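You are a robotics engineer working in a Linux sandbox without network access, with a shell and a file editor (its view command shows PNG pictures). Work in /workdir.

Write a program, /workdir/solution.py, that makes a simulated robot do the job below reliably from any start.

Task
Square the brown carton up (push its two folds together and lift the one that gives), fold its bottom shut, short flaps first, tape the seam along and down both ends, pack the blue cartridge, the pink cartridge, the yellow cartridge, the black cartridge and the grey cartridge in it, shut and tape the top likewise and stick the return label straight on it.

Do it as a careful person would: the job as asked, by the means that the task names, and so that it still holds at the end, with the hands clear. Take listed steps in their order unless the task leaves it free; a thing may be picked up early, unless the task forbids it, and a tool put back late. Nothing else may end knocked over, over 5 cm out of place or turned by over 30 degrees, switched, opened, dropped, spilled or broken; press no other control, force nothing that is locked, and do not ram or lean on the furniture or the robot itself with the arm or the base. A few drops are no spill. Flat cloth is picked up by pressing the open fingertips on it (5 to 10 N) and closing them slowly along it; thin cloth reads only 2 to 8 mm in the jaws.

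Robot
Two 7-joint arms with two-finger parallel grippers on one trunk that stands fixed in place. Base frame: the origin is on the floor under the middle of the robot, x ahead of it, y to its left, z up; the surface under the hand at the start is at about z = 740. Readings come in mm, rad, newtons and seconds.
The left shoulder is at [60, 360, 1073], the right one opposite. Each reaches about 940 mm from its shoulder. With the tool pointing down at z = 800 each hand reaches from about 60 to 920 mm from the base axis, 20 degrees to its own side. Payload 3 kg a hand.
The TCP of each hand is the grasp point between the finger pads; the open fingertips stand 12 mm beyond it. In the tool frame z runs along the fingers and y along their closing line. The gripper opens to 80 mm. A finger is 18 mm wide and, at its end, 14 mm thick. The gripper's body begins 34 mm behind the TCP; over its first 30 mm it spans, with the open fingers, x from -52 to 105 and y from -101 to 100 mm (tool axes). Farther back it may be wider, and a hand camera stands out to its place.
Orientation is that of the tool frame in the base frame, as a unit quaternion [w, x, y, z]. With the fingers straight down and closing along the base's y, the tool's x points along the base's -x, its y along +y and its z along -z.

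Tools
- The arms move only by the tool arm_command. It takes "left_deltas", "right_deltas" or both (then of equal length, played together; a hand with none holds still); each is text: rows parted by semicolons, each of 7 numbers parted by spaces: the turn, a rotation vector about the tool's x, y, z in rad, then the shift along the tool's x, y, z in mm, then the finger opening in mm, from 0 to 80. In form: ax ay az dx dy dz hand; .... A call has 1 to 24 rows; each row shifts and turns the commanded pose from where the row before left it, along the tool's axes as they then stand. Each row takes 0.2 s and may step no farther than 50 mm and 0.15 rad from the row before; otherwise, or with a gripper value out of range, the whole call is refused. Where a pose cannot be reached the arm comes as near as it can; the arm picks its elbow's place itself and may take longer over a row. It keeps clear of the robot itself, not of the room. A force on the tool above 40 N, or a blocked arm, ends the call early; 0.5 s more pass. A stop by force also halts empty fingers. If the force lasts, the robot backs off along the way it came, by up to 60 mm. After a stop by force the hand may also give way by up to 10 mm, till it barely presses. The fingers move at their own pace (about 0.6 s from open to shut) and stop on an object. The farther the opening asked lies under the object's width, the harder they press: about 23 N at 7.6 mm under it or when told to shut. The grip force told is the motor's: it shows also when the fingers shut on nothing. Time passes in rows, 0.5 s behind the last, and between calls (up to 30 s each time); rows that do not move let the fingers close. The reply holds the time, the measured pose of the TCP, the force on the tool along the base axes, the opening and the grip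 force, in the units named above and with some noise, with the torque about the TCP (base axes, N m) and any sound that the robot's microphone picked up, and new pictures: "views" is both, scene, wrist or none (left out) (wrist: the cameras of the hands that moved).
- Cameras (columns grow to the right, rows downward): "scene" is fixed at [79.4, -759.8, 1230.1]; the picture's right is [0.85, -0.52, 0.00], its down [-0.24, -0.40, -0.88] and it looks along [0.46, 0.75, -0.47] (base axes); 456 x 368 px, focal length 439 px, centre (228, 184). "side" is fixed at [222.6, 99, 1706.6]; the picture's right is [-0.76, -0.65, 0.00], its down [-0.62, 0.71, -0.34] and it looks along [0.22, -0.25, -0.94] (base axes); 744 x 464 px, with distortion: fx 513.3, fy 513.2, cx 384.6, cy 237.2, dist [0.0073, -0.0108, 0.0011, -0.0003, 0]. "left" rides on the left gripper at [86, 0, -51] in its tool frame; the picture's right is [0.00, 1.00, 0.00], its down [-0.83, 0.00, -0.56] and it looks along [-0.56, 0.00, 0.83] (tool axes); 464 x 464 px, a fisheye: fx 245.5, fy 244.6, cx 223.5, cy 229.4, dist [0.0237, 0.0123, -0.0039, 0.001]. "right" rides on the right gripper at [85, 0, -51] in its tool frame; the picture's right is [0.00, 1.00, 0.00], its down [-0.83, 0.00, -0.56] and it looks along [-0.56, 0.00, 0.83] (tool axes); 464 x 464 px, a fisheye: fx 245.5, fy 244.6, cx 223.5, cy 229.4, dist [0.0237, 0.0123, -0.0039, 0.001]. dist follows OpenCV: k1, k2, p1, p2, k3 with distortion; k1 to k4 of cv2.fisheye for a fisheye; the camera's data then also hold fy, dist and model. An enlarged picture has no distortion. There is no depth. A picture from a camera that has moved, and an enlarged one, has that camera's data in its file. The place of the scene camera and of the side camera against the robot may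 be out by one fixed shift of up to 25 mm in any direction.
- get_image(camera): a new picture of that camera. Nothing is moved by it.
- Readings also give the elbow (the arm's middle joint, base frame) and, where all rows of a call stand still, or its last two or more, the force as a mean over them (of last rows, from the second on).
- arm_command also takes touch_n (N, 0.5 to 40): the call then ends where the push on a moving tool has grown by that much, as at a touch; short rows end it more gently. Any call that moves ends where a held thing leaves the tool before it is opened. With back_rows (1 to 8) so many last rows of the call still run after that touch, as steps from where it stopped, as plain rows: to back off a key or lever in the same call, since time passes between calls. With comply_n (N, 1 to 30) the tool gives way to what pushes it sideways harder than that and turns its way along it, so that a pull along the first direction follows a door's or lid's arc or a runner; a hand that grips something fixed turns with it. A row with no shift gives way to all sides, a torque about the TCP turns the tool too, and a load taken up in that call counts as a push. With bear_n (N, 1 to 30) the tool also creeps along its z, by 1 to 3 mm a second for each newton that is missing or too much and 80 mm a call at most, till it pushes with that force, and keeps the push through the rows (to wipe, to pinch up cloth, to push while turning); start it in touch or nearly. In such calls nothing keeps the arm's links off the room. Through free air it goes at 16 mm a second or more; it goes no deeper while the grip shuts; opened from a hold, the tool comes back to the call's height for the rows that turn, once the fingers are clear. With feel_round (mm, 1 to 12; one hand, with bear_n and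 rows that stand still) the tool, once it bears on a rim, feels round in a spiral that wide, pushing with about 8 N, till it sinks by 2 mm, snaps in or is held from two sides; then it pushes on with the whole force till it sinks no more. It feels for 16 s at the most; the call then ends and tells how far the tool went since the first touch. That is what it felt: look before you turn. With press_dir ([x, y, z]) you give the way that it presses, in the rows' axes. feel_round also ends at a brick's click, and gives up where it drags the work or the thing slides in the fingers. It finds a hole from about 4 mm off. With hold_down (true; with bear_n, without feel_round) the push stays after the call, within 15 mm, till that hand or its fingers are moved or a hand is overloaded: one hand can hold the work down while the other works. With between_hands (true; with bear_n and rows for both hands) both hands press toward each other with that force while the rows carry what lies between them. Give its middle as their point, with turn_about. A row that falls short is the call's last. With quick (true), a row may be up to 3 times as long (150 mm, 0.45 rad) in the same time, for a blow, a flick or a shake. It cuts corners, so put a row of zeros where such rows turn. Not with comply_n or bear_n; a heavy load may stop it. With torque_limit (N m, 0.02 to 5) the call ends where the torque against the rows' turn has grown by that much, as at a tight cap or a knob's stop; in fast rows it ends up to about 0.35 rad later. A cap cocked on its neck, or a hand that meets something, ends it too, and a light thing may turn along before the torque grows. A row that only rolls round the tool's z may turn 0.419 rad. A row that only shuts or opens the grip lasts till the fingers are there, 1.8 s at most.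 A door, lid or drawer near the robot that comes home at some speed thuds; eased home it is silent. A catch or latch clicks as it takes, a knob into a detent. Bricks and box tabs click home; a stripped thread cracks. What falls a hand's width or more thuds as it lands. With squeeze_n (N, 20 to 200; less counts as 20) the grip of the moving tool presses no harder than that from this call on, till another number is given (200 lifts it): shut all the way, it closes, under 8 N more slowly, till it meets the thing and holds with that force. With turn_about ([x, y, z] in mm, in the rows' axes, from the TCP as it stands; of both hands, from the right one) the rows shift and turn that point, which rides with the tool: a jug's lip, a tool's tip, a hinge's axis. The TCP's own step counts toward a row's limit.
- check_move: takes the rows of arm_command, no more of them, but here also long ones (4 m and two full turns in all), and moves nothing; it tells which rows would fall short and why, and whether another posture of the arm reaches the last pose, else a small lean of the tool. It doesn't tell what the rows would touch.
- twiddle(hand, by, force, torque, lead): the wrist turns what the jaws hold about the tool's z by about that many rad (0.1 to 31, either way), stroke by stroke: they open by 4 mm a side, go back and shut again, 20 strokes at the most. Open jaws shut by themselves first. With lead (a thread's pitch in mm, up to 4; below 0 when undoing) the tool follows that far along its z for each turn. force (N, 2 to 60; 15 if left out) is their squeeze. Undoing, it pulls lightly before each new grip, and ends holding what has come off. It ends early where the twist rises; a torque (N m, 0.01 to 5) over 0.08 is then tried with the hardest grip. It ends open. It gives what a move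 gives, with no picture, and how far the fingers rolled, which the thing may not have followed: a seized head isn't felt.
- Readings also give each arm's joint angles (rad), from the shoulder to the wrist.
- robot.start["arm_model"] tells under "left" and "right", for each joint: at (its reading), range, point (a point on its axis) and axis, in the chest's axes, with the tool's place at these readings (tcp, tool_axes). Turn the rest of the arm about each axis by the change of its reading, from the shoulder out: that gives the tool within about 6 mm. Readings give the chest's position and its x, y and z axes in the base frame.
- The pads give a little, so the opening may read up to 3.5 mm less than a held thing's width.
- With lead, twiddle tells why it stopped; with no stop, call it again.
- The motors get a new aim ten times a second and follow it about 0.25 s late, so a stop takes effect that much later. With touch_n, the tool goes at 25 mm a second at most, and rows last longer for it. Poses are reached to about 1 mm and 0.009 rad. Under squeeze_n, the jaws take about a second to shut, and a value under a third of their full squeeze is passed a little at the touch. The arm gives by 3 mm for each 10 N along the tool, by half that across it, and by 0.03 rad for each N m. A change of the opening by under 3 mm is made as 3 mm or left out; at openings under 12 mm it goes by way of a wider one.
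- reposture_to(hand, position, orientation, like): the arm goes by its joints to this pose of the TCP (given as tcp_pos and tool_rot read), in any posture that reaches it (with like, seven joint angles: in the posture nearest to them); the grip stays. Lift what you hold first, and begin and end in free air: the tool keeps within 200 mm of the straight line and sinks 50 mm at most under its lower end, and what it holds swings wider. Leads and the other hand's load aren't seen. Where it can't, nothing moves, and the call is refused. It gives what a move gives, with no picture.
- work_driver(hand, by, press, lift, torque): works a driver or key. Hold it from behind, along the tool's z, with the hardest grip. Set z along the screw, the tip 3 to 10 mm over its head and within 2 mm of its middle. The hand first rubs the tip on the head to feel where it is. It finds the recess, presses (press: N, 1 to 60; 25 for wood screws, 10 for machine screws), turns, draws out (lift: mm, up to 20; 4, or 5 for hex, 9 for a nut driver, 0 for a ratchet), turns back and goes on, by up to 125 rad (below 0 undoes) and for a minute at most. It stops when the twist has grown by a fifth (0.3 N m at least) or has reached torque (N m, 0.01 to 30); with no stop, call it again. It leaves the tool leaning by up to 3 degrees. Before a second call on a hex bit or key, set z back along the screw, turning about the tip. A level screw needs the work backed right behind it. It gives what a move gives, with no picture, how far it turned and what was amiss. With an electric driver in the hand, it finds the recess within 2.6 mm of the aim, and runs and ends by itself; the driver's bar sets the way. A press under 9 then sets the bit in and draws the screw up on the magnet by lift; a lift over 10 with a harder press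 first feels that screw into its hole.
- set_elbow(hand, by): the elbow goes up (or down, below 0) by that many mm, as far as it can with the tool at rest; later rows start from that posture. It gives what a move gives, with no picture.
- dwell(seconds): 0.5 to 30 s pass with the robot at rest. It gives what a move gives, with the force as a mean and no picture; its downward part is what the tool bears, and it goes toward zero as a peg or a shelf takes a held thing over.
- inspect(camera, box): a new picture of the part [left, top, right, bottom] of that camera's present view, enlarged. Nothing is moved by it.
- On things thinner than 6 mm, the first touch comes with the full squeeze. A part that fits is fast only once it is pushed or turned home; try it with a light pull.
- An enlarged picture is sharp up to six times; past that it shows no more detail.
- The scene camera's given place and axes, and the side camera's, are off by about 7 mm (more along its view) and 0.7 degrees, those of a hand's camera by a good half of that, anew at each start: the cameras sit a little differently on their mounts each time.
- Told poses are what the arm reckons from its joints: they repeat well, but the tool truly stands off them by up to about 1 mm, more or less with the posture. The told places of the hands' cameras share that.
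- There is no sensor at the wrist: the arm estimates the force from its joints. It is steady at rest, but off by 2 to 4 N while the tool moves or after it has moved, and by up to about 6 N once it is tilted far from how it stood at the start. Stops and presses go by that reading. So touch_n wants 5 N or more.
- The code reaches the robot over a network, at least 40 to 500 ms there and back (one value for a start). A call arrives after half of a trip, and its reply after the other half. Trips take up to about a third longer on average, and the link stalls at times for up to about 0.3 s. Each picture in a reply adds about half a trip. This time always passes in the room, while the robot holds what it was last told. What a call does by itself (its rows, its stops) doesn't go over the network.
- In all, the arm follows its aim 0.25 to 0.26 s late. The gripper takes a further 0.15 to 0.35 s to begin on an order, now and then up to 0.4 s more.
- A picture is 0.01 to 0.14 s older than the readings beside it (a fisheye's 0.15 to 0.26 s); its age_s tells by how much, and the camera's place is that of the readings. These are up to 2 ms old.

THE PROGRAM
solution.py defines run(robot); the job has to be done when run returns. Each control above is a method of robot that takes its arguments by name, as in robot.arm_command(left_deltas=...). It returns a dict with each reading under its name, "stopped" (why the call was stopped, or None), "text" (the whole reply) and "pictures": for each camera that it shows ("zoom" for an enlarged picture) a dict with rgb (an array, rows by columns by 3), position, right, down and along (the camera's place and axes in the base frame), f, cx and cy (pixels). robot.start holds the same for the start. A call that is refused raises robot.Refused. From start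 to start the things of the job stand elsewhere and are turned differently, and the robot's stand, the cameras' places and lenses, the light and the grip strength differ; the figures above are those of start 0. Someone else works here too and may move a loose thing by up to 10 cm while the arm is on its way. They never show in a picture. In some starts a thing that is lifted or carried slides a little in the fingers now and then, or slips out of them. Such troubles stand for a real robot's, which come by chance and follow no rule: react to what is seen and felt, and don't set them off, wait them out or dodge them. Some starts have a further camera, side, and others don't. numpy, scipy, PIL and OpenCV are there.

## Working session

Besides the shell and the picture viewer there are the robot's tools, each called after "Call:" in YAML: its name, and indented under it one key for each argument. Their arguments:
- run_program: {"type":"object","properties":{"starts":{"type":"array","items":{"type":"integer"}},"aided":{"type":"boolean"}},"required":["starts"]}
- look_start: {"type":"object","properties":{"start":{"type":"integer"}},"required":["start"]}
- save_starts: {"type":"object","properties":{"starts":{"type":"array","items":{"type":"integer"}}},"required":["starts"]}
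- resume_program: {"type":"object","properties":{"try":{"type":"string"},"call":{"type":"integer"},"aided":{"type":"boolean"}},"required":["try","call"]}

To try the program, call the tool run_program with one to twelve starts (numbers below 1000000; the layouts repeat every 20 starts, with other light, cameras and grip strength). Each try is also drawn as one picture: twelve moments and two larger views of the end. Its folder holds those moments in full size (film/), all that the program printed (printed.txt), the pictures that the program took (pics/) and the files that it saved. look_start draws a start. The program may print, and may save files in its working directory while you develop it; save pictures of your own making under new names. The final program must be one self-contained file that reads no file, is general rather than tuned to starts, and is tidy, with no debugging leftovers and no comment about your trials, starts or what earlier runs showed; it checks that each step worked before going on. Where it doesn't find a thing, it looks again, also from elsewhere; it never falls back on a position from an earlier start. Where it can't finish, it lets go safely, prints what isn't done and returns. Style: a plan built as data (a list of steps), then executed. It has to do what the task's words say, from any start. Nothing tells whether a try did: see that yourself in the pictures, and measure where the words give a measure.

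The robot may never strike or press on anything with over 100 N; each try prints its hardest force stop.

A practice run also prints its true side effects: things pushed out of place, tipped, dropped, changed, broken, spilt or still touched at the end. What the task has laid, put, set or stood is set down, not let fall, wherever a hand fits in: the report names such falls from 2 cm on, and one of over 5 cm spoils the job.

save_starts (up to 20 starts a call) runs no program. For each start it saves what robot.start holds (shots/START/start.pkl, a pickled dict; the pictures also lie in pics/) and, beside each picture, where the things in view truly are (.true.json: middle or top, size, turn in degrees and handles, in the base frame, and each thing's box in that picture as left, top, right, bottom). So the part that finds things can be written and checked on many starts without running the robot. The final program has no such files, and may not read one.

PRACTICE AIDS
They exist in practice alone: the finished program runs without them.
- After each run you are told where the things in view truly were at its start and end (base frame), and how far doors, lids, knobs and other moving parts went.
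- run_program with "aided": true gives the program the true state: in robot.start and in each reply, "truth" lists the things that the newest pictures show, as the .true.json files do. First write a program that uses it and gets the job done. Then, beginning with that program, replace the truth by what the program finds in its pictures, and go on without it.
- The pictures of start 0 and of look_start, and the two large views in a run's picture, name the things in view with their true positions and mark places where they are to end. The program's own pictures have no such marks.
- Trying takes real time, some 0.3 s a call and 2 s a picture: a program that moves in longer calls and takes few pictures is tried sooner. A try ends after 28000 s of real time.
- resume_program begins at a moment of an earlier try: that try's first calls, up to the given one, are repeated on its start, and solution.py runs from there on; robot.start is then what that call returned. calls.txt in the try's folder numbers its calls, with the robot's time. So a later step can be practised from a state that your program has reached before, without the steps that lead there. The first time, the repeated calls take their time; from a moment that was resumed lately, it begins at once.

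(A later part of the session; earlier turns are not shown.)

```bash
cd /workdir; ls; wc -l src/*.py; ls runs | tail -15
```

```text
ag1.py
ag2.py
bev.py
bik.py
build.py
cd1.py
cd2.py
cd3.py
dr.sh
dr1.py
dr2.py
e1.py
e2.py
e3.py
e4.py
e5.py
e6.py
ed.py
fl1.py
gv.py
kin.py
last.sh
lb1.py
leaflets.pkl
lg.sh
lib0.py
lr1.py
lr2.py
lr3.py
lr4.py
lz.sh
m.png
mock.py
mont.py
mounts.pkl
mounts2.pkl
o1.py
o10.py
o11.py
o2.py
o3.py
o4.py
o5.py
o6.py
o7.py
o8.py
o9.py
off.py
old
p1.py
p2.py
p3.py
p4.py
pics
pk1.py
pk2.py
pk3.py
pk4.py
pl.sh
rl.py
runs
scan1.py
scan2.py
shots
slips.py
solution.py
src
start0
sv.py
t1.py
t10.py
t11.py
t12.py
t13.py
t2.py
t3.py
t4.py
t5.py
t6.py
t7.py
t8.py
t9.py
tri.py
v
ve.py
w1.py
w1.sh
x1.py
xdrop.py
xdrop2.py
xr1.py
   179 src/a_base.py
   224 src/b_arms.py
   715 src/c_eyes.py
   233 src/d_poses.py
   631 src/e_job.py
    32 src/f_run.py
    17 src/t_truth.py
   133 src/z_dev.py
  2164 total
107_start3
107_start4
107_start7
108_start60
108_start61
108_start62
108_start63
108_start64
108_start65
108_start66
108_start67
108_start68
108_start69
108_start70
108_start71
```

```bash
cd /workdir; cat src/e_job.py
```

```text
# ------------------------------------------------------------------ the job

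class Job:
    """The steps of the job. Each looks before it acts and checks afterwards; each may be tried again."""

    def __init__(self, robot):
        self.arms = Arms(robot)
        self.eyes = Eyes(robot, self.arms)
        self.carton = None          # as it was seen last
        self.seen = None            # the arms' reading at that time
        self.hopes = []             # what it may have become since
        self.put_back = None        # how to get rid of what a hand holds
        self.gun = None             # where the gun lies, if that is known
        self.grasp = GUN_GRASP      # the right hand in the gun's frame
        self.loose = {}             # the cartridges that are still to be packed, by colour
        self.shown = {}             # how much of each colour the carton showed before that cartridge was taken
        self.misses = []            # pinches that did not work
        self.rows = {-1: 0, 1: 0}   # widths of the cartridges along the two long walls
        self.gap = {-1: WIDTH / 2, 1: WIDTH / 2}        # how far the room between them reaches toward each wall

    def look(self):
        if self.seen is not self.arms.reading:
            self.carton = self.eyes.carton([*self.hopes, self.carton], self.gun)
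            self.seen, self.hopes = self.arms.reading, []
        return self.carton

    def let_go(self):
        """Set down what is held and take both hands up and away."""
        arms = self.arms
        put_back, self.put_back = self.put_back, None
        if put_back:
            put_back()
        for hand in HANDS:
            if arms.aim[hand].grip < 12:
                arms.grip(hand, arms.width(hand) + 14)
        arms.rise(*HANDS)
        arms.park(*HANDS)

    def part_hands(self):
        left, right = (self.arms.aim[hand] for hand in HANDS)
        apart = 22 * unit((left.p - right.p) * [1, 1, 0])
        self.arms.move(left=left.moved(apart), right=right.moved(-apart), step=6, slack=30)

    def around(self, colour):
        """The things that stand near a cartridge."""
        return [feeder_block(self.feeder)] + [other for name, other in self.loose.items() if other and name != colour]

    def note_cartridge(self, views, colour, spot, reach):
        cartridge = match_cartridge(views, colour, spot, reach, self.around(colour))
        self.loose[colour] = cartridge or self.loose[colour]
        return cartridge and Place(*cartridge.p[:2], 0)

    def find_cartridge(self, colour):
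        """Find a cartridge, and see how those next to it lie."""
        def match(views, spot):
            for name, other in self.loose.items():
                if name != colour and other and spot.distance(Place(*other.p)) < 95:
                    self.note_cartridge(views, name, Place(*other.p[:2], 0), 30)
            return self.note_cartridge(views, colour, spot, 90)

        guess = Place(*self.loose[colour].p[:2], 0) if self.loose[colour] else self.tray
        self.loose[colour] = None
        self.eyes.find(colour + ' cartridge', self.packer, guess,
                       lambda spot: from_above(self.packer, spot), match, near=45)

    def survey(self):
        views = self.eyes.survey()
        flat = Carton(Place(550, -250, -90), None, 1, 0, 0, 0, 0)
        middle = rough_place(views['right'][1::2], brown, lambda place: flat.centred(place).shape(),
                             flat.place, TABLE + 8, 420, range(-180, 0, 6))
        self.carton = flat.centred(middle)
        self.feeder = rough_place(views['left'], navy, lambda place: [feeder_block(place).corners()],
                                  Place(550, 200, 0), TABLE + 50, 320, range(-45, 45, 6))
        bright = [rough_place(views['left'][-1:], ink, cartridge_shape, Place(550, 50, 0), TABLE + 40, 320,
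                              range(-180, 0, 15)) for ink in (blue, pink, yellow)]
        self.tray = Place(*np.median(bright, 0)[:2], 0)
        self.loose = dict.fromkeys(COLOURS)
        row = [self.note_cartridge(views['left'][1::2], colour, self.tray, 200) for colour in COLOURS]
        require(sum(map(bool, row)) > 2, 'the cartridges are not to be seen')
        self.gun = match_gun(views['right'][-1], Place(middle.x, middle.y - 330, 0)) or self.eyes.gun(middle).place
        self.gun_home = self.gun
        self.left_limit = min(place.y for place in row if place) - 58
        self.right_limit = max(self.gun.at(u, w)[1] + radius for u, w, radius in GUN_OUTLINE)
        edge = table_edge(views['right'][-1], middle)
        spot = max(edge.x + 135, 435), self.left_limit - 240
        self.spot = Place(*spot, 0.6 * yaw_of(spot) - 90)
        self.packer = 'left' if self.spot.distance(Place(*self.arms.shoulder('left'))) < 750 else 'right'

    def centre_flat(self):
        arms, flat = self.arms, self.look().middle
        goal = Place(self.spot.x, (self.left_limit + self.right_limit) / 2 + 5, -90)
        self.hopes = [self.carton.centred(goal)]
        way = [pressing_flat(flat.toward(goal, share), -2.5) for share in np.linspace(0, 1, 6)]
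        arms.approach(**by_hand([pressing_flat(flat, 15), *way]))
        arms.move(**way[0], step=4, hold=2)
        arms.move(**by_hand(way[1:]), step=15, swing=0.05)
        arms.move(**pressing_flat(goal, 60))
        require(self.look().middle.near(goal, 12, 6), 'the flat carton did not slide along')

    def square(self):
        arms, flat = self.arms, self.look().place.shifted(WIDTH / 2)
        if self.carton.shear > 15:
            return
        self.hopes = [self.carton._replace(shear=30).centred(flat)]
        squeezes = {2: 23, 7: 23, 12: 20, 20: 14, 30: 10, 40: 7, 50: 6, 60: 5, 70: 5, 80: 5}
        opening = [between_folds(flat, angle, squeeze) for angle, squeeze in squeezes.items()]
        arms.approach(**by_hand([between_folds(flat, 2, -13), *opening]))
        self.put_back = self.part_hands
        arms.move(**opening[0], step=3, hold=2)
        arms.move(**opening[1], step=2, hold=1)
        arms.move(**by_hand(opening[2:]), step=6, hold=2)
        arms.move(**by_hand([between_folds(flat, angle, 0) for angle in (70, 60, 50, 40, 32, 25)]), step=10)
        self.put_back = None
        arms.move(**between_folds(flat, 25, -16))
        require(self.look().shear > 15, 'the fold did not give')

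    def overfold(self):
        """Fold the walls well past square, since the card springs back."""
        arms, tube = self.arms, self.look()
        if tube.shear > 72:
            return

        def crease(angle):
            return fold_line(angle) - WIDTH * cos(angle)

        flat, low = tube.place.shifted(LENGTH / 2 - crease(tube.shear)), tube.shear - 5
        self.hopes = [tube._replace(place=flat.shifted(crease(85) + 10 - LENGTH / 2), shear=82)]
        rising = [{'left': backstop(flat, angle, 0), 'right': astride_fold(flat, crease(angle), angle, 0)}
                  for angle in sweep(low, 85, 8)]
        presses = {92: 4.5, 100: 5.5, 110: 6, 120: 4, 128: 2, 135: 0}
        over = [astride_fold(flat, crease(85), angle, press) for angle, press in presses.items()]
        presses = {120: 1, 110: 3, 100: 4, 90: 4, 84: 1}
        back = [astride_fold(flat, crease(85) + 10, angle, press) for angle, press in presses.items()]
        start = {'left': backstop(flat, low, -10),
                 'right': astride_fold(flat, crease(low), low, 0, 45)}
        arms.approach(left=[start['left'].moved(Z * 40), rising[-1]['left']],
                      right=[start['right'].moved(Z * 50), *over])
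        arms.move(**start, step=10)
        arms.move(**by_hand(rising[:1] * 3))
        arms.move(**by_hand(rising), step=5, hold=1)
        arms.move(right=astride_fold(flat, crease(85), 85, 5), step=3, hold=1)
        arms.shift(flat.u * -12, 'left', step=4)
        arms.shift(flat.u * -110 + Z * 200, 'left')
        arms.move(right=over, step=5)
        arms.wait(4)
        arms.move(right=back, step=6, hold=2)
        arms.shift(Z * 15 + flat.u * 8, 'right', step=3)
        require(self.look().shear > 72, 'the walls sprang back')

    def stand_up(self):
        if self.look().rim:
            return
        self.slide_to(Place(self.spot.x, min(-210, self.left_limit - 140), -90))
        arms, tube = self.arms, self.carton
        goal = self.spot if self.packer == 'left' else tube.middle
        self.hopes = [tube._replace(place=goal, rim=RIM_INVERTED)]
        pinch, way = standing_up(tube.place, tube.shear, goal, 'left', 20)
        ready = pinch.moved(-45 * pinch.R[:, 2]).opened(40)

        def set_down():
            arms.shift(Z * -40, 'left', step=3, touch=6)
            arms.grip('left', 30)
            arms.shift(-30 * arms.aim['left'].R[:, 2], 'left')

        arms.park('right')
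        arms.approach(left=[ready, *way])
        self.put_back = set_down
        arms.move(left=pinch.opened(40), step=12)
        require(1.5 < arms.grip('left', 0) < 6, 'the flap is not between the fingers')
        arms.move(left=way, step=25, swing=0.1)
        self.put_back = None
        set_down()
        require(self.look().rim, 'the carton does not stand')

    def fold_short(self):
        self.slide_to(self.spot)
        arms, (box, rim, shear) = self.arms, self.carton[:3]
        self.hopes = [self.carton.with_flaps(short=88)]
        way = [on_short_flaps(box, rim, np.interp(angle, [30, 90], [shear, 90]), angle) for angle in sweep(0, 156, 8)]
        arms.approach(**by_hand([on_short_flaps(box, rim, shear, 0, gap=20), *way]))
        arms.move(**by_hand(way), step=8)
        arms.wait(6)
        arms.move(**by_hand(way[:7:-1]), step=12)
        carton = self.look()
        require(min(carton.left, carton.right) > 40, 'a short flap stands up again')

    def fold_long(self):
        self.slide_to(self.spot)
        arms, carton = self.arms, self.carton
        box, rim, start = carton.place, carton.rim, min(carton.near, carton.far)
        self.hopes = [carton.with_flaps(long=38)]
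        way = [on_long_flaps(box, rim, angle) for angle in sweep(start, 99, 8)]
        arms.approach(**by_hand([on_long_flaps(box, rim, start, gap=15), *way]))
        arms.move(**by_hand(way), step=7)
        arms.wait(10)
        arms.move(**by_hand([on_long_flaps(box, rim, angle) for angle in sweep(90, 15, 10)]), step=12)
        carton = self.look()
        require(min(carton.near, carton.far) > 22, 'a long flap stands up again')

    def working_yaw(self, point):
        """How the gun has to face when it hangs head down at a point, for its butt to clear the arm."""
        offset = point - self.arms.shoulder('right')
        return yaw_of(offset) - np.interp(np.hypot(*offset[:2]), [370, 430, 480, 530, 580], [55, 64, 73, 95, 115])

    def taping_place(self):
        """Where the carton has to stand for the right arm to run the gun over it and down both ends."""
        place = self.spot._replace(y=np.clip(-330, self.gun_home.at(54)[1] + 258, self.left_limit - 140))
        return place._replace(yaw=self.working_yaw(place.at()) - 90)

    def slide_to(self, goal):
        """Slide and turn the carton on the table between both hands, unless it is there already."""
        arms, carton = self.arms, self.look()
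        if carton.middle.near(goal, 22, 7):
            return
        self.hopes = [carton.centred(goal)]
        height = carton.rim - 26 if carton.rim else TABLE + CARD + 0.8 * WIDTH * sin(carton.shear)
        offset = 0 if carton.rim else 0.3 * WIDTH * cos(carton.shear)
        places = [carton.middle.toward(goal, share).shifted(offset) for share in np.linspace(0, 1, 9)]
        flaps = {True: min(carton.left, carton.right), False: min(carton.near, carton.far)}
        tilts = {ends: 42 if carton.rim and angle < 25 else 15 for ends, angle in flaps.items()
                 if ends or carton.rim and angle > 25}
        ways = {ends: [squeezing(place, height, -2.5, ends, tilt) for place in places] for ends, tilt in tilts.items()}
        ends = min(ways, key=lambda ends: arms.strain(**by_hand(ways[ends][::4])))
        arms.approach(**by_hand([squeezing(places[0], height, 18, ends, tilts[ends]), *ways[ends]]))
        self.put_back = self.part_hands
        arms.move(**ways[ends][0], step=5, hold=2)
        arms.move(**by_hand(ways[ends]), step=20, swing=0.1, hold=2)
        self.put_back = None
        arms.move(**squeezing(places[-1], height, 20, ends, tilts[ends]), step=6)
        require(self.look().middle.near(goal, 22, 7), 'the carton did not slide along')

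    def close_on_gun(self, pinch, squeeze=200):
        """Go down along the fingers to a pinch, whose opening is the width that they are to meet, and shut them."""
        arms, opening = self.arms, pinch.grip + 23
        require(not arms.move(right=pinch.opened(opening), step=5, touch=8), 'the fingers met something on their way')
        require(abs(arms.grip('right', 0, squeeze) - pinch.grip) < 5, 'the gun is not between the fingers')

    def release_gun(self):
        arms = self.arms
        arms.shift(Z * -50, 'right', step=3, touch=6)
        arms.grip('right', min(80, arms.width('right') + 23))
        arms.shift(-60 * arms.aim['right'].R[:, 2], 'right', step=10)

    def carton_clearance(self, poses):
        carton = standing(self.carton.place, LENGTH + 2 * CARD, WIDTH + 2 * CARD, TABLE, self.carton.rim + 60)
        return min(carton.distances(hand_outline(pose)).min() for pose in poses)

    def easiest(self, paths):
        """Of the right hand's paths, in order of preference, the one that best keeps off its limits and the carton."""
        def drawback(path):
            away = self.arms.climb('right', path[-1].moved(-60 * path[-1].R[:, 2]), SAFE)
            return self.arms.strain(right=path + away) + 10 * (self.carton_clearance(path) < 8)

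        return paths[np.argmin([drawback(path) + rank / 3 for rank, path in enumerate(paths)])]

    def fetch_gun(self):
        """Seek the gun and bring it a step nearer to lying in its place. Returns where it may lie then."""
        arms, home = self.arms, self.gun_home
        gun = self.eyes.gun(self.carton.place)
        if gun.lies_well() and gun.place.near(home, 45, 12):
            return gun.place
        pinch, ways = fetching(gun, home)
        (pinch,), way = self.easiest([[pinch.turned(Y, lean)] for lean in (0, 14, 28)]), self.easiest(ways)
        if self.carton_clearance([pinch]) < 5:
            aside = Place(self.spot.x, self.left_limit - 130, -90)
            if not self.carton.place.near(aside, 22, 7):
                self.slide_to(aside)
                return None
            pinch, *way = (pose.turned(Z, 180) for pose in (pinch, *way))
            require(self.carton_clearance([pinch]) > 2, 'the gun lies too near the carton')
        high = SAFE + (180 if gun.rest in (OVERTURNED, ON_HEAD) else 40)
        up = arms.climb('right', pinch.opened(0), high)
        over = min((carrying(up[-1], arms.climb('right', way[0], high)[-1], turns) for turns in (0, -1, 1)),
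                   key=lambda over: arms.strain(right=[pinch, *over]))
< truncated lines 275-348 >
...               return
            raise Trouble('the roller does not meet the seam')

        def along_and_down():
            run((-104, 10, 5), (106, 10, 5), step=8)
            run((106, 22, 5), (END + 6, 22, 65), (END + 6, -6, 65), step=10)
            run((END - 4, -12, 65), step=3)
            run((END - 4, -38, 65), step=3)
            run((END + 4, -50, 65), (END + 4, -50, 35), step=4, swing=0.08)
            run((END + 40, -50, 35), (END + 40, 90, 10), (60, 130, 0), step=15)

        up = -20, 0, 9          # banked toward the robot, the wrist keeps clear of what stands behind the carton
        give = np.interp(arms.reading['right_finger_force'], [20, 32], [9, 0])      # of the gun in a weak grip
        holding = [holding_down(box, rim, angle) for angle in sweep(start, 90, 8)]
        arms.approach(left=[holding[0].moved(Z * 15), *holding])
        arms.move(left=holding + [holding[-1].moved(Z * -9)], step=4, hold=2)
        arms.bring(rim + 330, right=poses([(0, 130, 0), (-END - 15, 60, *up), (-END, -35, *up), (-104, 10, 5),
                                           (106, 22, 5), (END + 6, 22, 65), (END - 4, -38, 65)]))
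        require(self.gun_sits_well(), 'the gun has slipped')
        shutting = [(-104, 12 + FLAP * cos(angle), 5, WIDTH / 2 + 4 - FLAP * sin(angle))
                    for angle in sweep(start, 82, 8)]
        run((-104, shutting[0][1] + 20, *shutting[0][2:]), step=20)
        hanging = arms.force('right')[2]
        run(*shutting, step=5)
        bear_on_seam(hanging)
        along_and_down()
        require(self.gun_sits_well(), 'the gun has slipped')
        run((-END - 15, 90, *up), (-END - 12, -35, *up), step=20)
        run((-END + 8 + give, give / 2 - 35, *up), step=3)
        run((-END + 8 + give, give / 2 - 13, *up), step=3)
        run((-END - 6, -4, *up), (-END - 6, 35, *up), (-104, 35, 5), (-104, 25, 5), step=5)
        bear_on_seam(arms.force('right')[2])
        along_and_down()

    def lay_gun_down(self):
        """Lay the gun in its place, or farther out if something is in the way."""
        arms, high = self.arms, self.carton.rim + 330
        arms.rise('right', height=high)
        arms.shift(Z * 50, 'left', step=10, slack=50)
        if arms.width('right') < 10:
            return
        arms.bring(high, right=self.gun_way(self.gun_home)[::-1])
        arms.park('left')
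        self.gun_sits_well()
        for aside in (0, 42):
            place = self.gun_home._replace(y=self.gun_home.y - aside)
            way = self.gun_way(place)
            arms.move(right=way[1 if aside else -1:0:-1], step=14, swing=0.06, slack=100)
            if not arms.move(right=way[0], step=25, touch=8):
                break
        self.release_gun()
        self.gun = place

    def return_gun(self):
        if self.put_back:
            self.lay_gun_down()
        self.put_back = None
        self.find_gun()

    def check_tape(self):
        self.slide_to(self.spot)
        arms, carton = self.arms, self.carton
        require(min(carton.near, carton.far) > 62, 'the tape does not hold the flaps')
        views = self.eyes.look(**{hand: looking(carton.place.shifted(yaw=90 + 90 * side), 300, carton.rim - TABLE + 190)
                                  for hand, side in SIDE.items()})
        self.seen = arms.reading
        bare = [name for name, contrast in tape_contrasts(views, carton.place, carton.rim).items() if contrast < 0.25]
        require(not bare, 'there is no tape on ' + ', '.join(bare))

    def flip(self):
        arms, box, goal = self.arms, self.look().place, self.spot
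        if self.carton.rim == RIM_UPRIGHT:
            return
        low, high, down = RIM_INVERTED + CARD - 62, TABLE + 195, TABLE + 62
        options = []
        for roll in (180, -180):
            way = [rolling(box, np.interp(pitch, [0, 45], [high, low + 25]), -3, pitch, 0) for pitch in (45, 30, 15, 0)]
            way += [rolling(box.toward(goal, share), high, -3, 0, roll * share) for share in np.linspace(0, 1, 13)[1:]]
            way += [rolling(goal, np.interp(pitch, [-25, 0], [down + 25, high]), -3, pitch, roll)
                    for pitch in (-12, -25)]
            options.append((arms.strain(**by_hand(way[::2])), roll, way))
        _, roll, way = min(options, key=lambda option: option[0])
        start = rolling(box, low, -3, 45, 0)

        def turn_back():
            done = np.argmax([np.trace(pair['left'].R.T @ arms.aim['left'].R) for pair in way])
            arms.move(**by_hand([*way[done::-1], start]), step=10, slack=30)
            self.part_hands()

        arms.approach(**by_hand([rolling(box, low, 18, 45, 0), *way]))
        self.put_back = turn_back
        arms.move(**start, step=5, hold=2)
        arms.move(**by_hand(way), step=20, swing=0.12, hold=2, slack=15)
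        require((arms.force('right') - arms.force('left')) @ goal.u > 4, 'the carton is no longer between the hands')
        self.put_back, self.carton = self.part_hands, Carton(goal, RIM_UPRIGHT, 90, 0, 0, 0, 0)
        arms.move(**rolling(goal, down, -3, -25, roll), step=4, hold=2)
        self.put_back = None
        arms.move(**by_hand([rolling(goal, down + rise, gap, -25, roll) for rise, gap in ((0, 5), (25, 25))]), step=6)
        arms.rise(*HANDS)
        self.look()

    def spread(self):
        self.slide_to(self.spot)
        arms, carton = self.arms, self.carton
        box, rim, start = carton.place, carton.rim, max(carton.near, carton.far)
        self.hopes = [carton.with_flaps(long=-82)]
        way = [inside_long_flaps(box, rim, angle) for angle in sweep(start, -140, 8)]
        arms.approach(**by_hand([inside_long_flaps(box, rim, start, gap=18), *way]))
        arms.move(**by_hand(way), step=8)
        arms.wait(6)
        arms.move(**by_hand([inside_long_flaps(box, rim, angle) for angle in sweep(-132, -60, 8)]), step=12)
        carton = self.look()
        require(max(carton.near, carton.far) < -55, 'a long flap stands up again')

    def best_pinch(self, colour):
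        """The best pinch on a cartridge, and how clear it is of the things around."""
        around = [*self.around(colour), standing(self.tray, 2000, 2000, 0, TABLE),
                  standing(self.carton.place, LENGTH + 2 * CARD, WIDTH + 2 * CARD, TABLE, RIM_UPRIGHT + FLAP)]
        options = []
        for pinch, drawback in cartridge_pinches(self.loose[colour]):
            clearance = min(thing.distances(hand_outline(pinch)).min() for thing in around)
            drawback += 5 * sum(np.linalg.norm(miss.point(-50 * Z) - pinch.point(-50 * Z)) < 12 for miss in self.misses)
            options.append((drawback - 2 * min(clearance, 4), clearance, pinch))
        options = sorted(options, key=lambda option: option[0])[:20]
        return min(options, key=lambda option: option[0] + self.arms.strain(**{self.packer: option[2:]}))[1:]

    def take_cartridge(self, colour, pinch):
        """Pinch a cartridge and lift it. Returns how it sits in the hand."""
        arms, hand, cartridge = self.arms, self.packer, self.loose[colour]
        self.misses.append(pinch)
        arms.approach(**{hand: [pinch.moved(Z * 45), pinch]})
        if arms.move(**{hand: pinch}, step=5, touch=8):
            require(arms.pose(hand).p[2] < pinch.p[2] + 5, 'the fingers met something on their way down')
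            arms.shift(Z * 1.5, hand)
        held = Block((cartridge.p - arms.pose(hand).p) @ pinch.R, pinch.R.T @ cartridge.R, CARTRIDGE)
        require(abs(arms.grip(hand, 0) - np.ptp(held.corners()[:, 1])) < 4, 'the cartridge is not between the fingers')
        self.misses = []

        def put_back():
            if arms.grip(hand, 0) < 10:
                self.loose[colour] = cartridge._replace(p=arms.pose(hand).point(held.p))
            else:
                arms.approach(**{hand: [pinch.moved(Z * 30).opened(0)]})
                arms.move(**{hand: pinch.opened(0)}, step=4, touch=6)

        self.put_back = put_back
        arms.shift(Z * 50, hand, step=12)
        return held

    def stow(self, held):
        """Lower the held cartridge between the others, push those toward the long walls with it and let it go."""
        arms, hand, box = self.arms, self.packer, self.carton.place
        _, width, _ = np.ptp(held.corners(), axis=0)
        limit = 44.5 - width / 2                        # the fingers keep clear of the walls
        entry = np.clip((self.gap[1] - self.gap[-1]) / 2, -limit, limit)
        pushes = held.corners()[:, 2].max() > 48        # low enough not to tip the others over
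        arms.approach(**{hand: [in_carton(box, hand, held, entry, 50), in_carton(box, hand, held, entry)]})
        for w in np.clip(entry + np.array([0, 5, -5, 10, -10]), -limit, limit):
            arms.move(**{hand: in_carton(box, hand, held, w, 45)}, step=10)
            if not arms.move(**{hand: in_carton(box, hand, held, w, 3)}, step=5, touch=7):
                break
        for side in (-1, 1) if self.rows[-1] else (-1,):
            room = WIDTH / 2 - 2 - self.rows[side] if pushes else self.gap[side] - 3
            w = side * min(limit, room - width / 2)
            arms.move(**{hand: in_carton(box, hand, held, w, 3)}, step=6)
            self.gap[side] = side * w + width / 2
        arms.move(**{hand: in_carton(box, hand, held, w)}, step=3, hold=1)
        require(arms.width(hand) > width - 4, 'the cartridge has slipped')
        self.put_back = None
        self.rows[side] += width
        self.gap[side] -= width
        arms.grip(hand, width + 9)
        arms.move(**{hand: in_carton(box, hand, held, w / 2, 60, width + 9)}, step=15)

    def note_packed(self):
        """Look into the carton, and strike off the cartridges that have turned up in it."""
        box = self.look().place
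        for colour in list(self.loose):
            shown = contents(self.eyes.views.values(), box, colour)
            if shown > self.shown.get(colour, np.inf) + 3.5:
                del self.loose[colour]

    def pack(self, colour):
        """Pack a cartridge; if another one hems it in, that one goes first."""
        self.note_packed()
        while colour in self.loose:
            self.arms.park(*set(HANDS) - {self.packer})
            self.find_cartridge(colour)
            pinches = {name: self.best_pinch(name) for name, other in self.loose.items()
                       if other and np.linalg.norm(other.p - self.loose[colour].p) < 75}
            taken = colour if pinches[colour][0] > -1 else max(pinches, key=lambda name: pinches[name][0])
            self.shown = {taken: contents(self.eyes.views.values(), self.carton.place, taken)}
            self.stow(self.take_cartridge(taken, pinches[taken][1]))
            self.note_packed()
            require(taken not in self.loose, 'the %s cartridge is not to be seen in the carton' % taken)

    def label_spot(self):
        """On the nearer long flap, along the seam."""
        return self.carton.place.shifted(w=-44)

    def take_label(self, spot):
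        """Peel the label off its feeder. Returns the side that the hand's camera is on."""
        arms = self.arms
        label = self.eyes.find('label', 'left', self.feeder.shifted(-33), lambda place: [looking(place, 125, 275)],
                               match_label)
        side = min((-1, 1), key=lambda side: arms.carrying_strain(
            'left', [taking_label(label, side)[0].raised(TABLE + 260), *taking_label(label, side)],
            laying_label(spot, side)))
        way = taking_label(label, side)
        arms.approach(TABLE + 260, left=way)
        arms.move(left=way[1], step=8, hold=1)
        arms.move(left=way[2:4], hold=3)
        arms.move(left=way[4], hold=5)
        arms.move(left=way[5:], step=5, hold=2)
        return side

    def lay_label(self):
        arms = self.arms
        self.look()
        spot = self.label_spot()
        if match_label(self.eyes.views.values(), spot, RIM_UPRIGHT + CARD):
            return
        arms.park('right')
        side = self.take_label(spot)
        way = laying_label(spot, side)
        arms.approach(TABLE + 260, left=way)
        arms.move(left=way[1:], step=5, hold=2)
        arms.approach(TABLE + 260, right=[dabbing(spot, 30, 20), dabbing(spot, -48, 0)])
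        arms.move(right=[dabbing(spot, 30, lift) for lift in DAB[:-1]], step=4, hold=1)
        arms.move(left=laying(spot, side, 42, 14, 8), step=2, hold=5)
        arms.move(left=[laying(spot, side, 60, 14, 8), laying(spot, side, 80, 40, 8)], step=3, hold=2)
        arms.move(left=laying(spot, side, 160, 200, 8))
        arms.shift(Z * 12, 'right')
        arms.move(right=[dabbing(spot, u, lift) for u in (10, -10, -30, -48) for lift in DAB], step=25)

    def find_label(self):
        spot = self.label_spot()
        views = self.eyes.scan('right', [looking(spot.shifted(yaw=105), 30, 330)])
        label = match_label(views, spot, RIM_UPRIGHT + CARD)
        require(label, 'the label is not on the carton')
        return label

    def press_label(self):
        arms = self.arms
        arms.park('left')
        label = self.find_label()
        arms.approach(TABLE + 260, right=[dabbing(label, 40, 15, 10), dabbing(label, -48, 0)])
        for grip, spots in ((10, (40, 18, -4, -26, -48)), (40, (-48, -26, -4, 18, 40))):
            arms.move(right=dabbing(label, spots[0], 8, grip), step=8, hold=4)
            arms.move(right=[dabbing(label, u, lift, grip) for u in spots for lift in DAB], step=25)
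        require(self.find_label().near(self.label_spot(), 25, 8), 'the label does not lie straight on the carton')

    def finish(self):
        self.arms.park(*HANDS)


# back: how many earlier steps to redo if this one fails; needed: whether the later ones depend on it
Step = namedtuple('Step', 'name action arguments back needed', defaults=((), 0, True))


def shutting(part):
    return [Step('fold the short %s flaps' % part, Job.fold_short),
            Step('fold the long %s flaps' % part, Job.fold_long, back=1),
            Step('take the tape gun for the %s' % part, Job.take_gun),
            Step('tape the %s' % part, Job.tape, back=1),
            Step('put the tape gun back after the %s' % part, Job.return_gun, needed=False),
            Step('check the tape on the %s' % part, Job.check_tape, back=3)]


PLAN = [
    Step('find the things', Job.survey),
    Step('slide the flat carton clear', Job.centre_flat),
    Step('push the folds together and open the carton', Job.square),
    Step('square the carton', Job.overfold, back=1),
    Step('stand the carton bottom up', Job.stand_up, back=2),
    *shutting('bottom'),
    Step('turn the carton over', Job.flip),
    Step('spread the long top flaps', Job.spread),
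    *(Step('pack the %s cartridge' % colour, Job.pack, (colour,)) for colour in COLOURS),
    *shutting('top'),
    Step('lay the label on the carton', Job.lay_label),
    Step('press the label down', Job.press_label, back=1),
    Step('take the hands clear', Job.finish),
]
```

```bash
cd /workdir; sed -n 272,350p src/e_job.py; cat src/f_run.py
```

```text
        up = arms.climb('right', pinch.opened(0), high)
        over = min((carrying(up[-1], arms.climb('right', way[0], high)[-1], turns) for turns in (0, -1, 1)),
                   key=lambda over: arms.strain(right=[pinch, *over]))

        def lay():
            if arms.grip('right', 0) > 10:
                arms.approach(high, right=way)
                arms.move(right=way[1:], step=12, swing=0.08)
                self.release_gun()

        arms.approach(right=[pinch.moved(-90 * pinch.R[:, 2]).opened(pinch.grip + 23), pinch, *over])
        self.close_on_gun(pinch, 24 if gun.rest == OVERTURNED else 200)     # it has to swing in the fingers
        self.put_back = lay
        arms.move(right=up + over, step=14, swing=0.06, slack=300)
        lay()
        self.put_back = None
        return home

    def find_gun(self):
        """See just how the gun lies in its place. If it lies elsewhere or has fallen, fetch it first."""
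        for _ in range(7):
            self.arms.park('left')
            guess, self.gun = self.gun, None
            if guess and guess.near(self.gun_home, 50, 15):
                view, = self.eyes.scan('right', [gun_lying(guess, GUN_GRASP, 170).opened(80)])
                self.gun = match_gun(view, guess)
                if self.gun and self.gun.near(guess, 15, 10) and self.gun.near(self.gun_home, 50, 15):
                    return
            else:
                self.gun = self.fetch_gun()
        raise Trouble('the gun does not lie in its place')

    def gun_way(self, place):
        aloft = self.taping_place().at(z=TABLE + 450) - Y * 260
        return gun_raising(place, self.grasp, aloft, self.working_yaw(aloft))

    def take_gun(self):
        arms = self.arms
        if not self.gun:
            self.find_gun()
        self.slide_to(self.taping_place())
        self.find_gun()
        require(self.carton.place.near(self.taping_place(), 22, 7), 'the carton had to make way for the gun')
        arms.move(right=gun_lying(self.gun, GUN_GRASP, 50).opened(45))
        self.close_on_gun(gun_lying(self.gun, GUN_GRASP).opened(22))
        self.put_back, self.grasp = self.lay_gun_down, GUN_GRASP
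        way, self.gun = self.gun_way(self.gun), None
        arms.move(right=way[0], step=6)
        arms.move(right=way[1:], step=14, swing=0.06, slack=100)
        require(self.gun_sits_well(), 'the gun has slipped')

    def gun_sits_well(self):
        """Note how the gun has turned between the fingers, and tell whether it can still be worked."""
        droop = np.clip(gun_droop(self.eyes.view('right'), self.arms.pose('right')), -10, 22)
        self.grasp = self.grasp._replace(R=leaning(-X, droop, -X))
        return 17 < self.arms.width('right') < 26 and -10 < droop < 12

    def tape(self):
        """Shut the long flaps and tape them together, then run the tape up one end, along and down the other."""
        arms, carton = self.arms, self.carton
        box, rim, start = carton.place, carton.rim, min(carton.near, carton.far, 74)
        self.hopes = [carton.with_flaps(short=90, long=90)]

        def poses(stations):
            return [gun_working(box, rim, self.grasp, *station) for station in stations]

        def run(*stations, step, swing=0.14):
            arms.move(right=poses(stations), step=step, swing=swing, hold=2)
            require(17 < arms.width('right') < 27, 'the gun has turned in the fingers')

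        def bear_on_seam(hanging):
            for height in range(19, 0, -3):
                run((-104, height, 5), step=3)
                push = arms.force('right')[2] - hanging
                if push > 7:
                    self.grasp = self.grasp.moved(-X * (height - 10 + (push - 11) / 3))
                    return
            raise Trouble('the roller does not meet the seam')



def carry_out(job, plan, index=0):
    """Go through the plan; after trouble let go and take it up again. Returns the steps that are not done."""
    failures, skipped = Counter(), []
    while index < len(plan):
        step = plan[index]
        try:
            step.action(job, *step.arguments)
            index += 1
        except (Trouble, job.arms.robot.Refused) as trouble:
            print('Could not %s: %s' % (step.name, trouble))
            failures[index] += 1
            for _ in range(3):
                try:
                    job.let_go()
                    break
                except (Trouble, job.arms.robot.Refused) as trouble:
                    print('While letting go: %s' % trouble)
            if failures[index] < ATTEMPTS:
                index -= step.back
            elif step.needed:
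                break
            else:
                skipped.append(step)
                index += 1
    return skipped + plan[index:]


def run(robot):
    left = carry_out(Job(robot), PLAN)
    print('Not done: ' + '; '.join(step.name for step in left) if left else 'The carton is packed, taped and labelled.')
```

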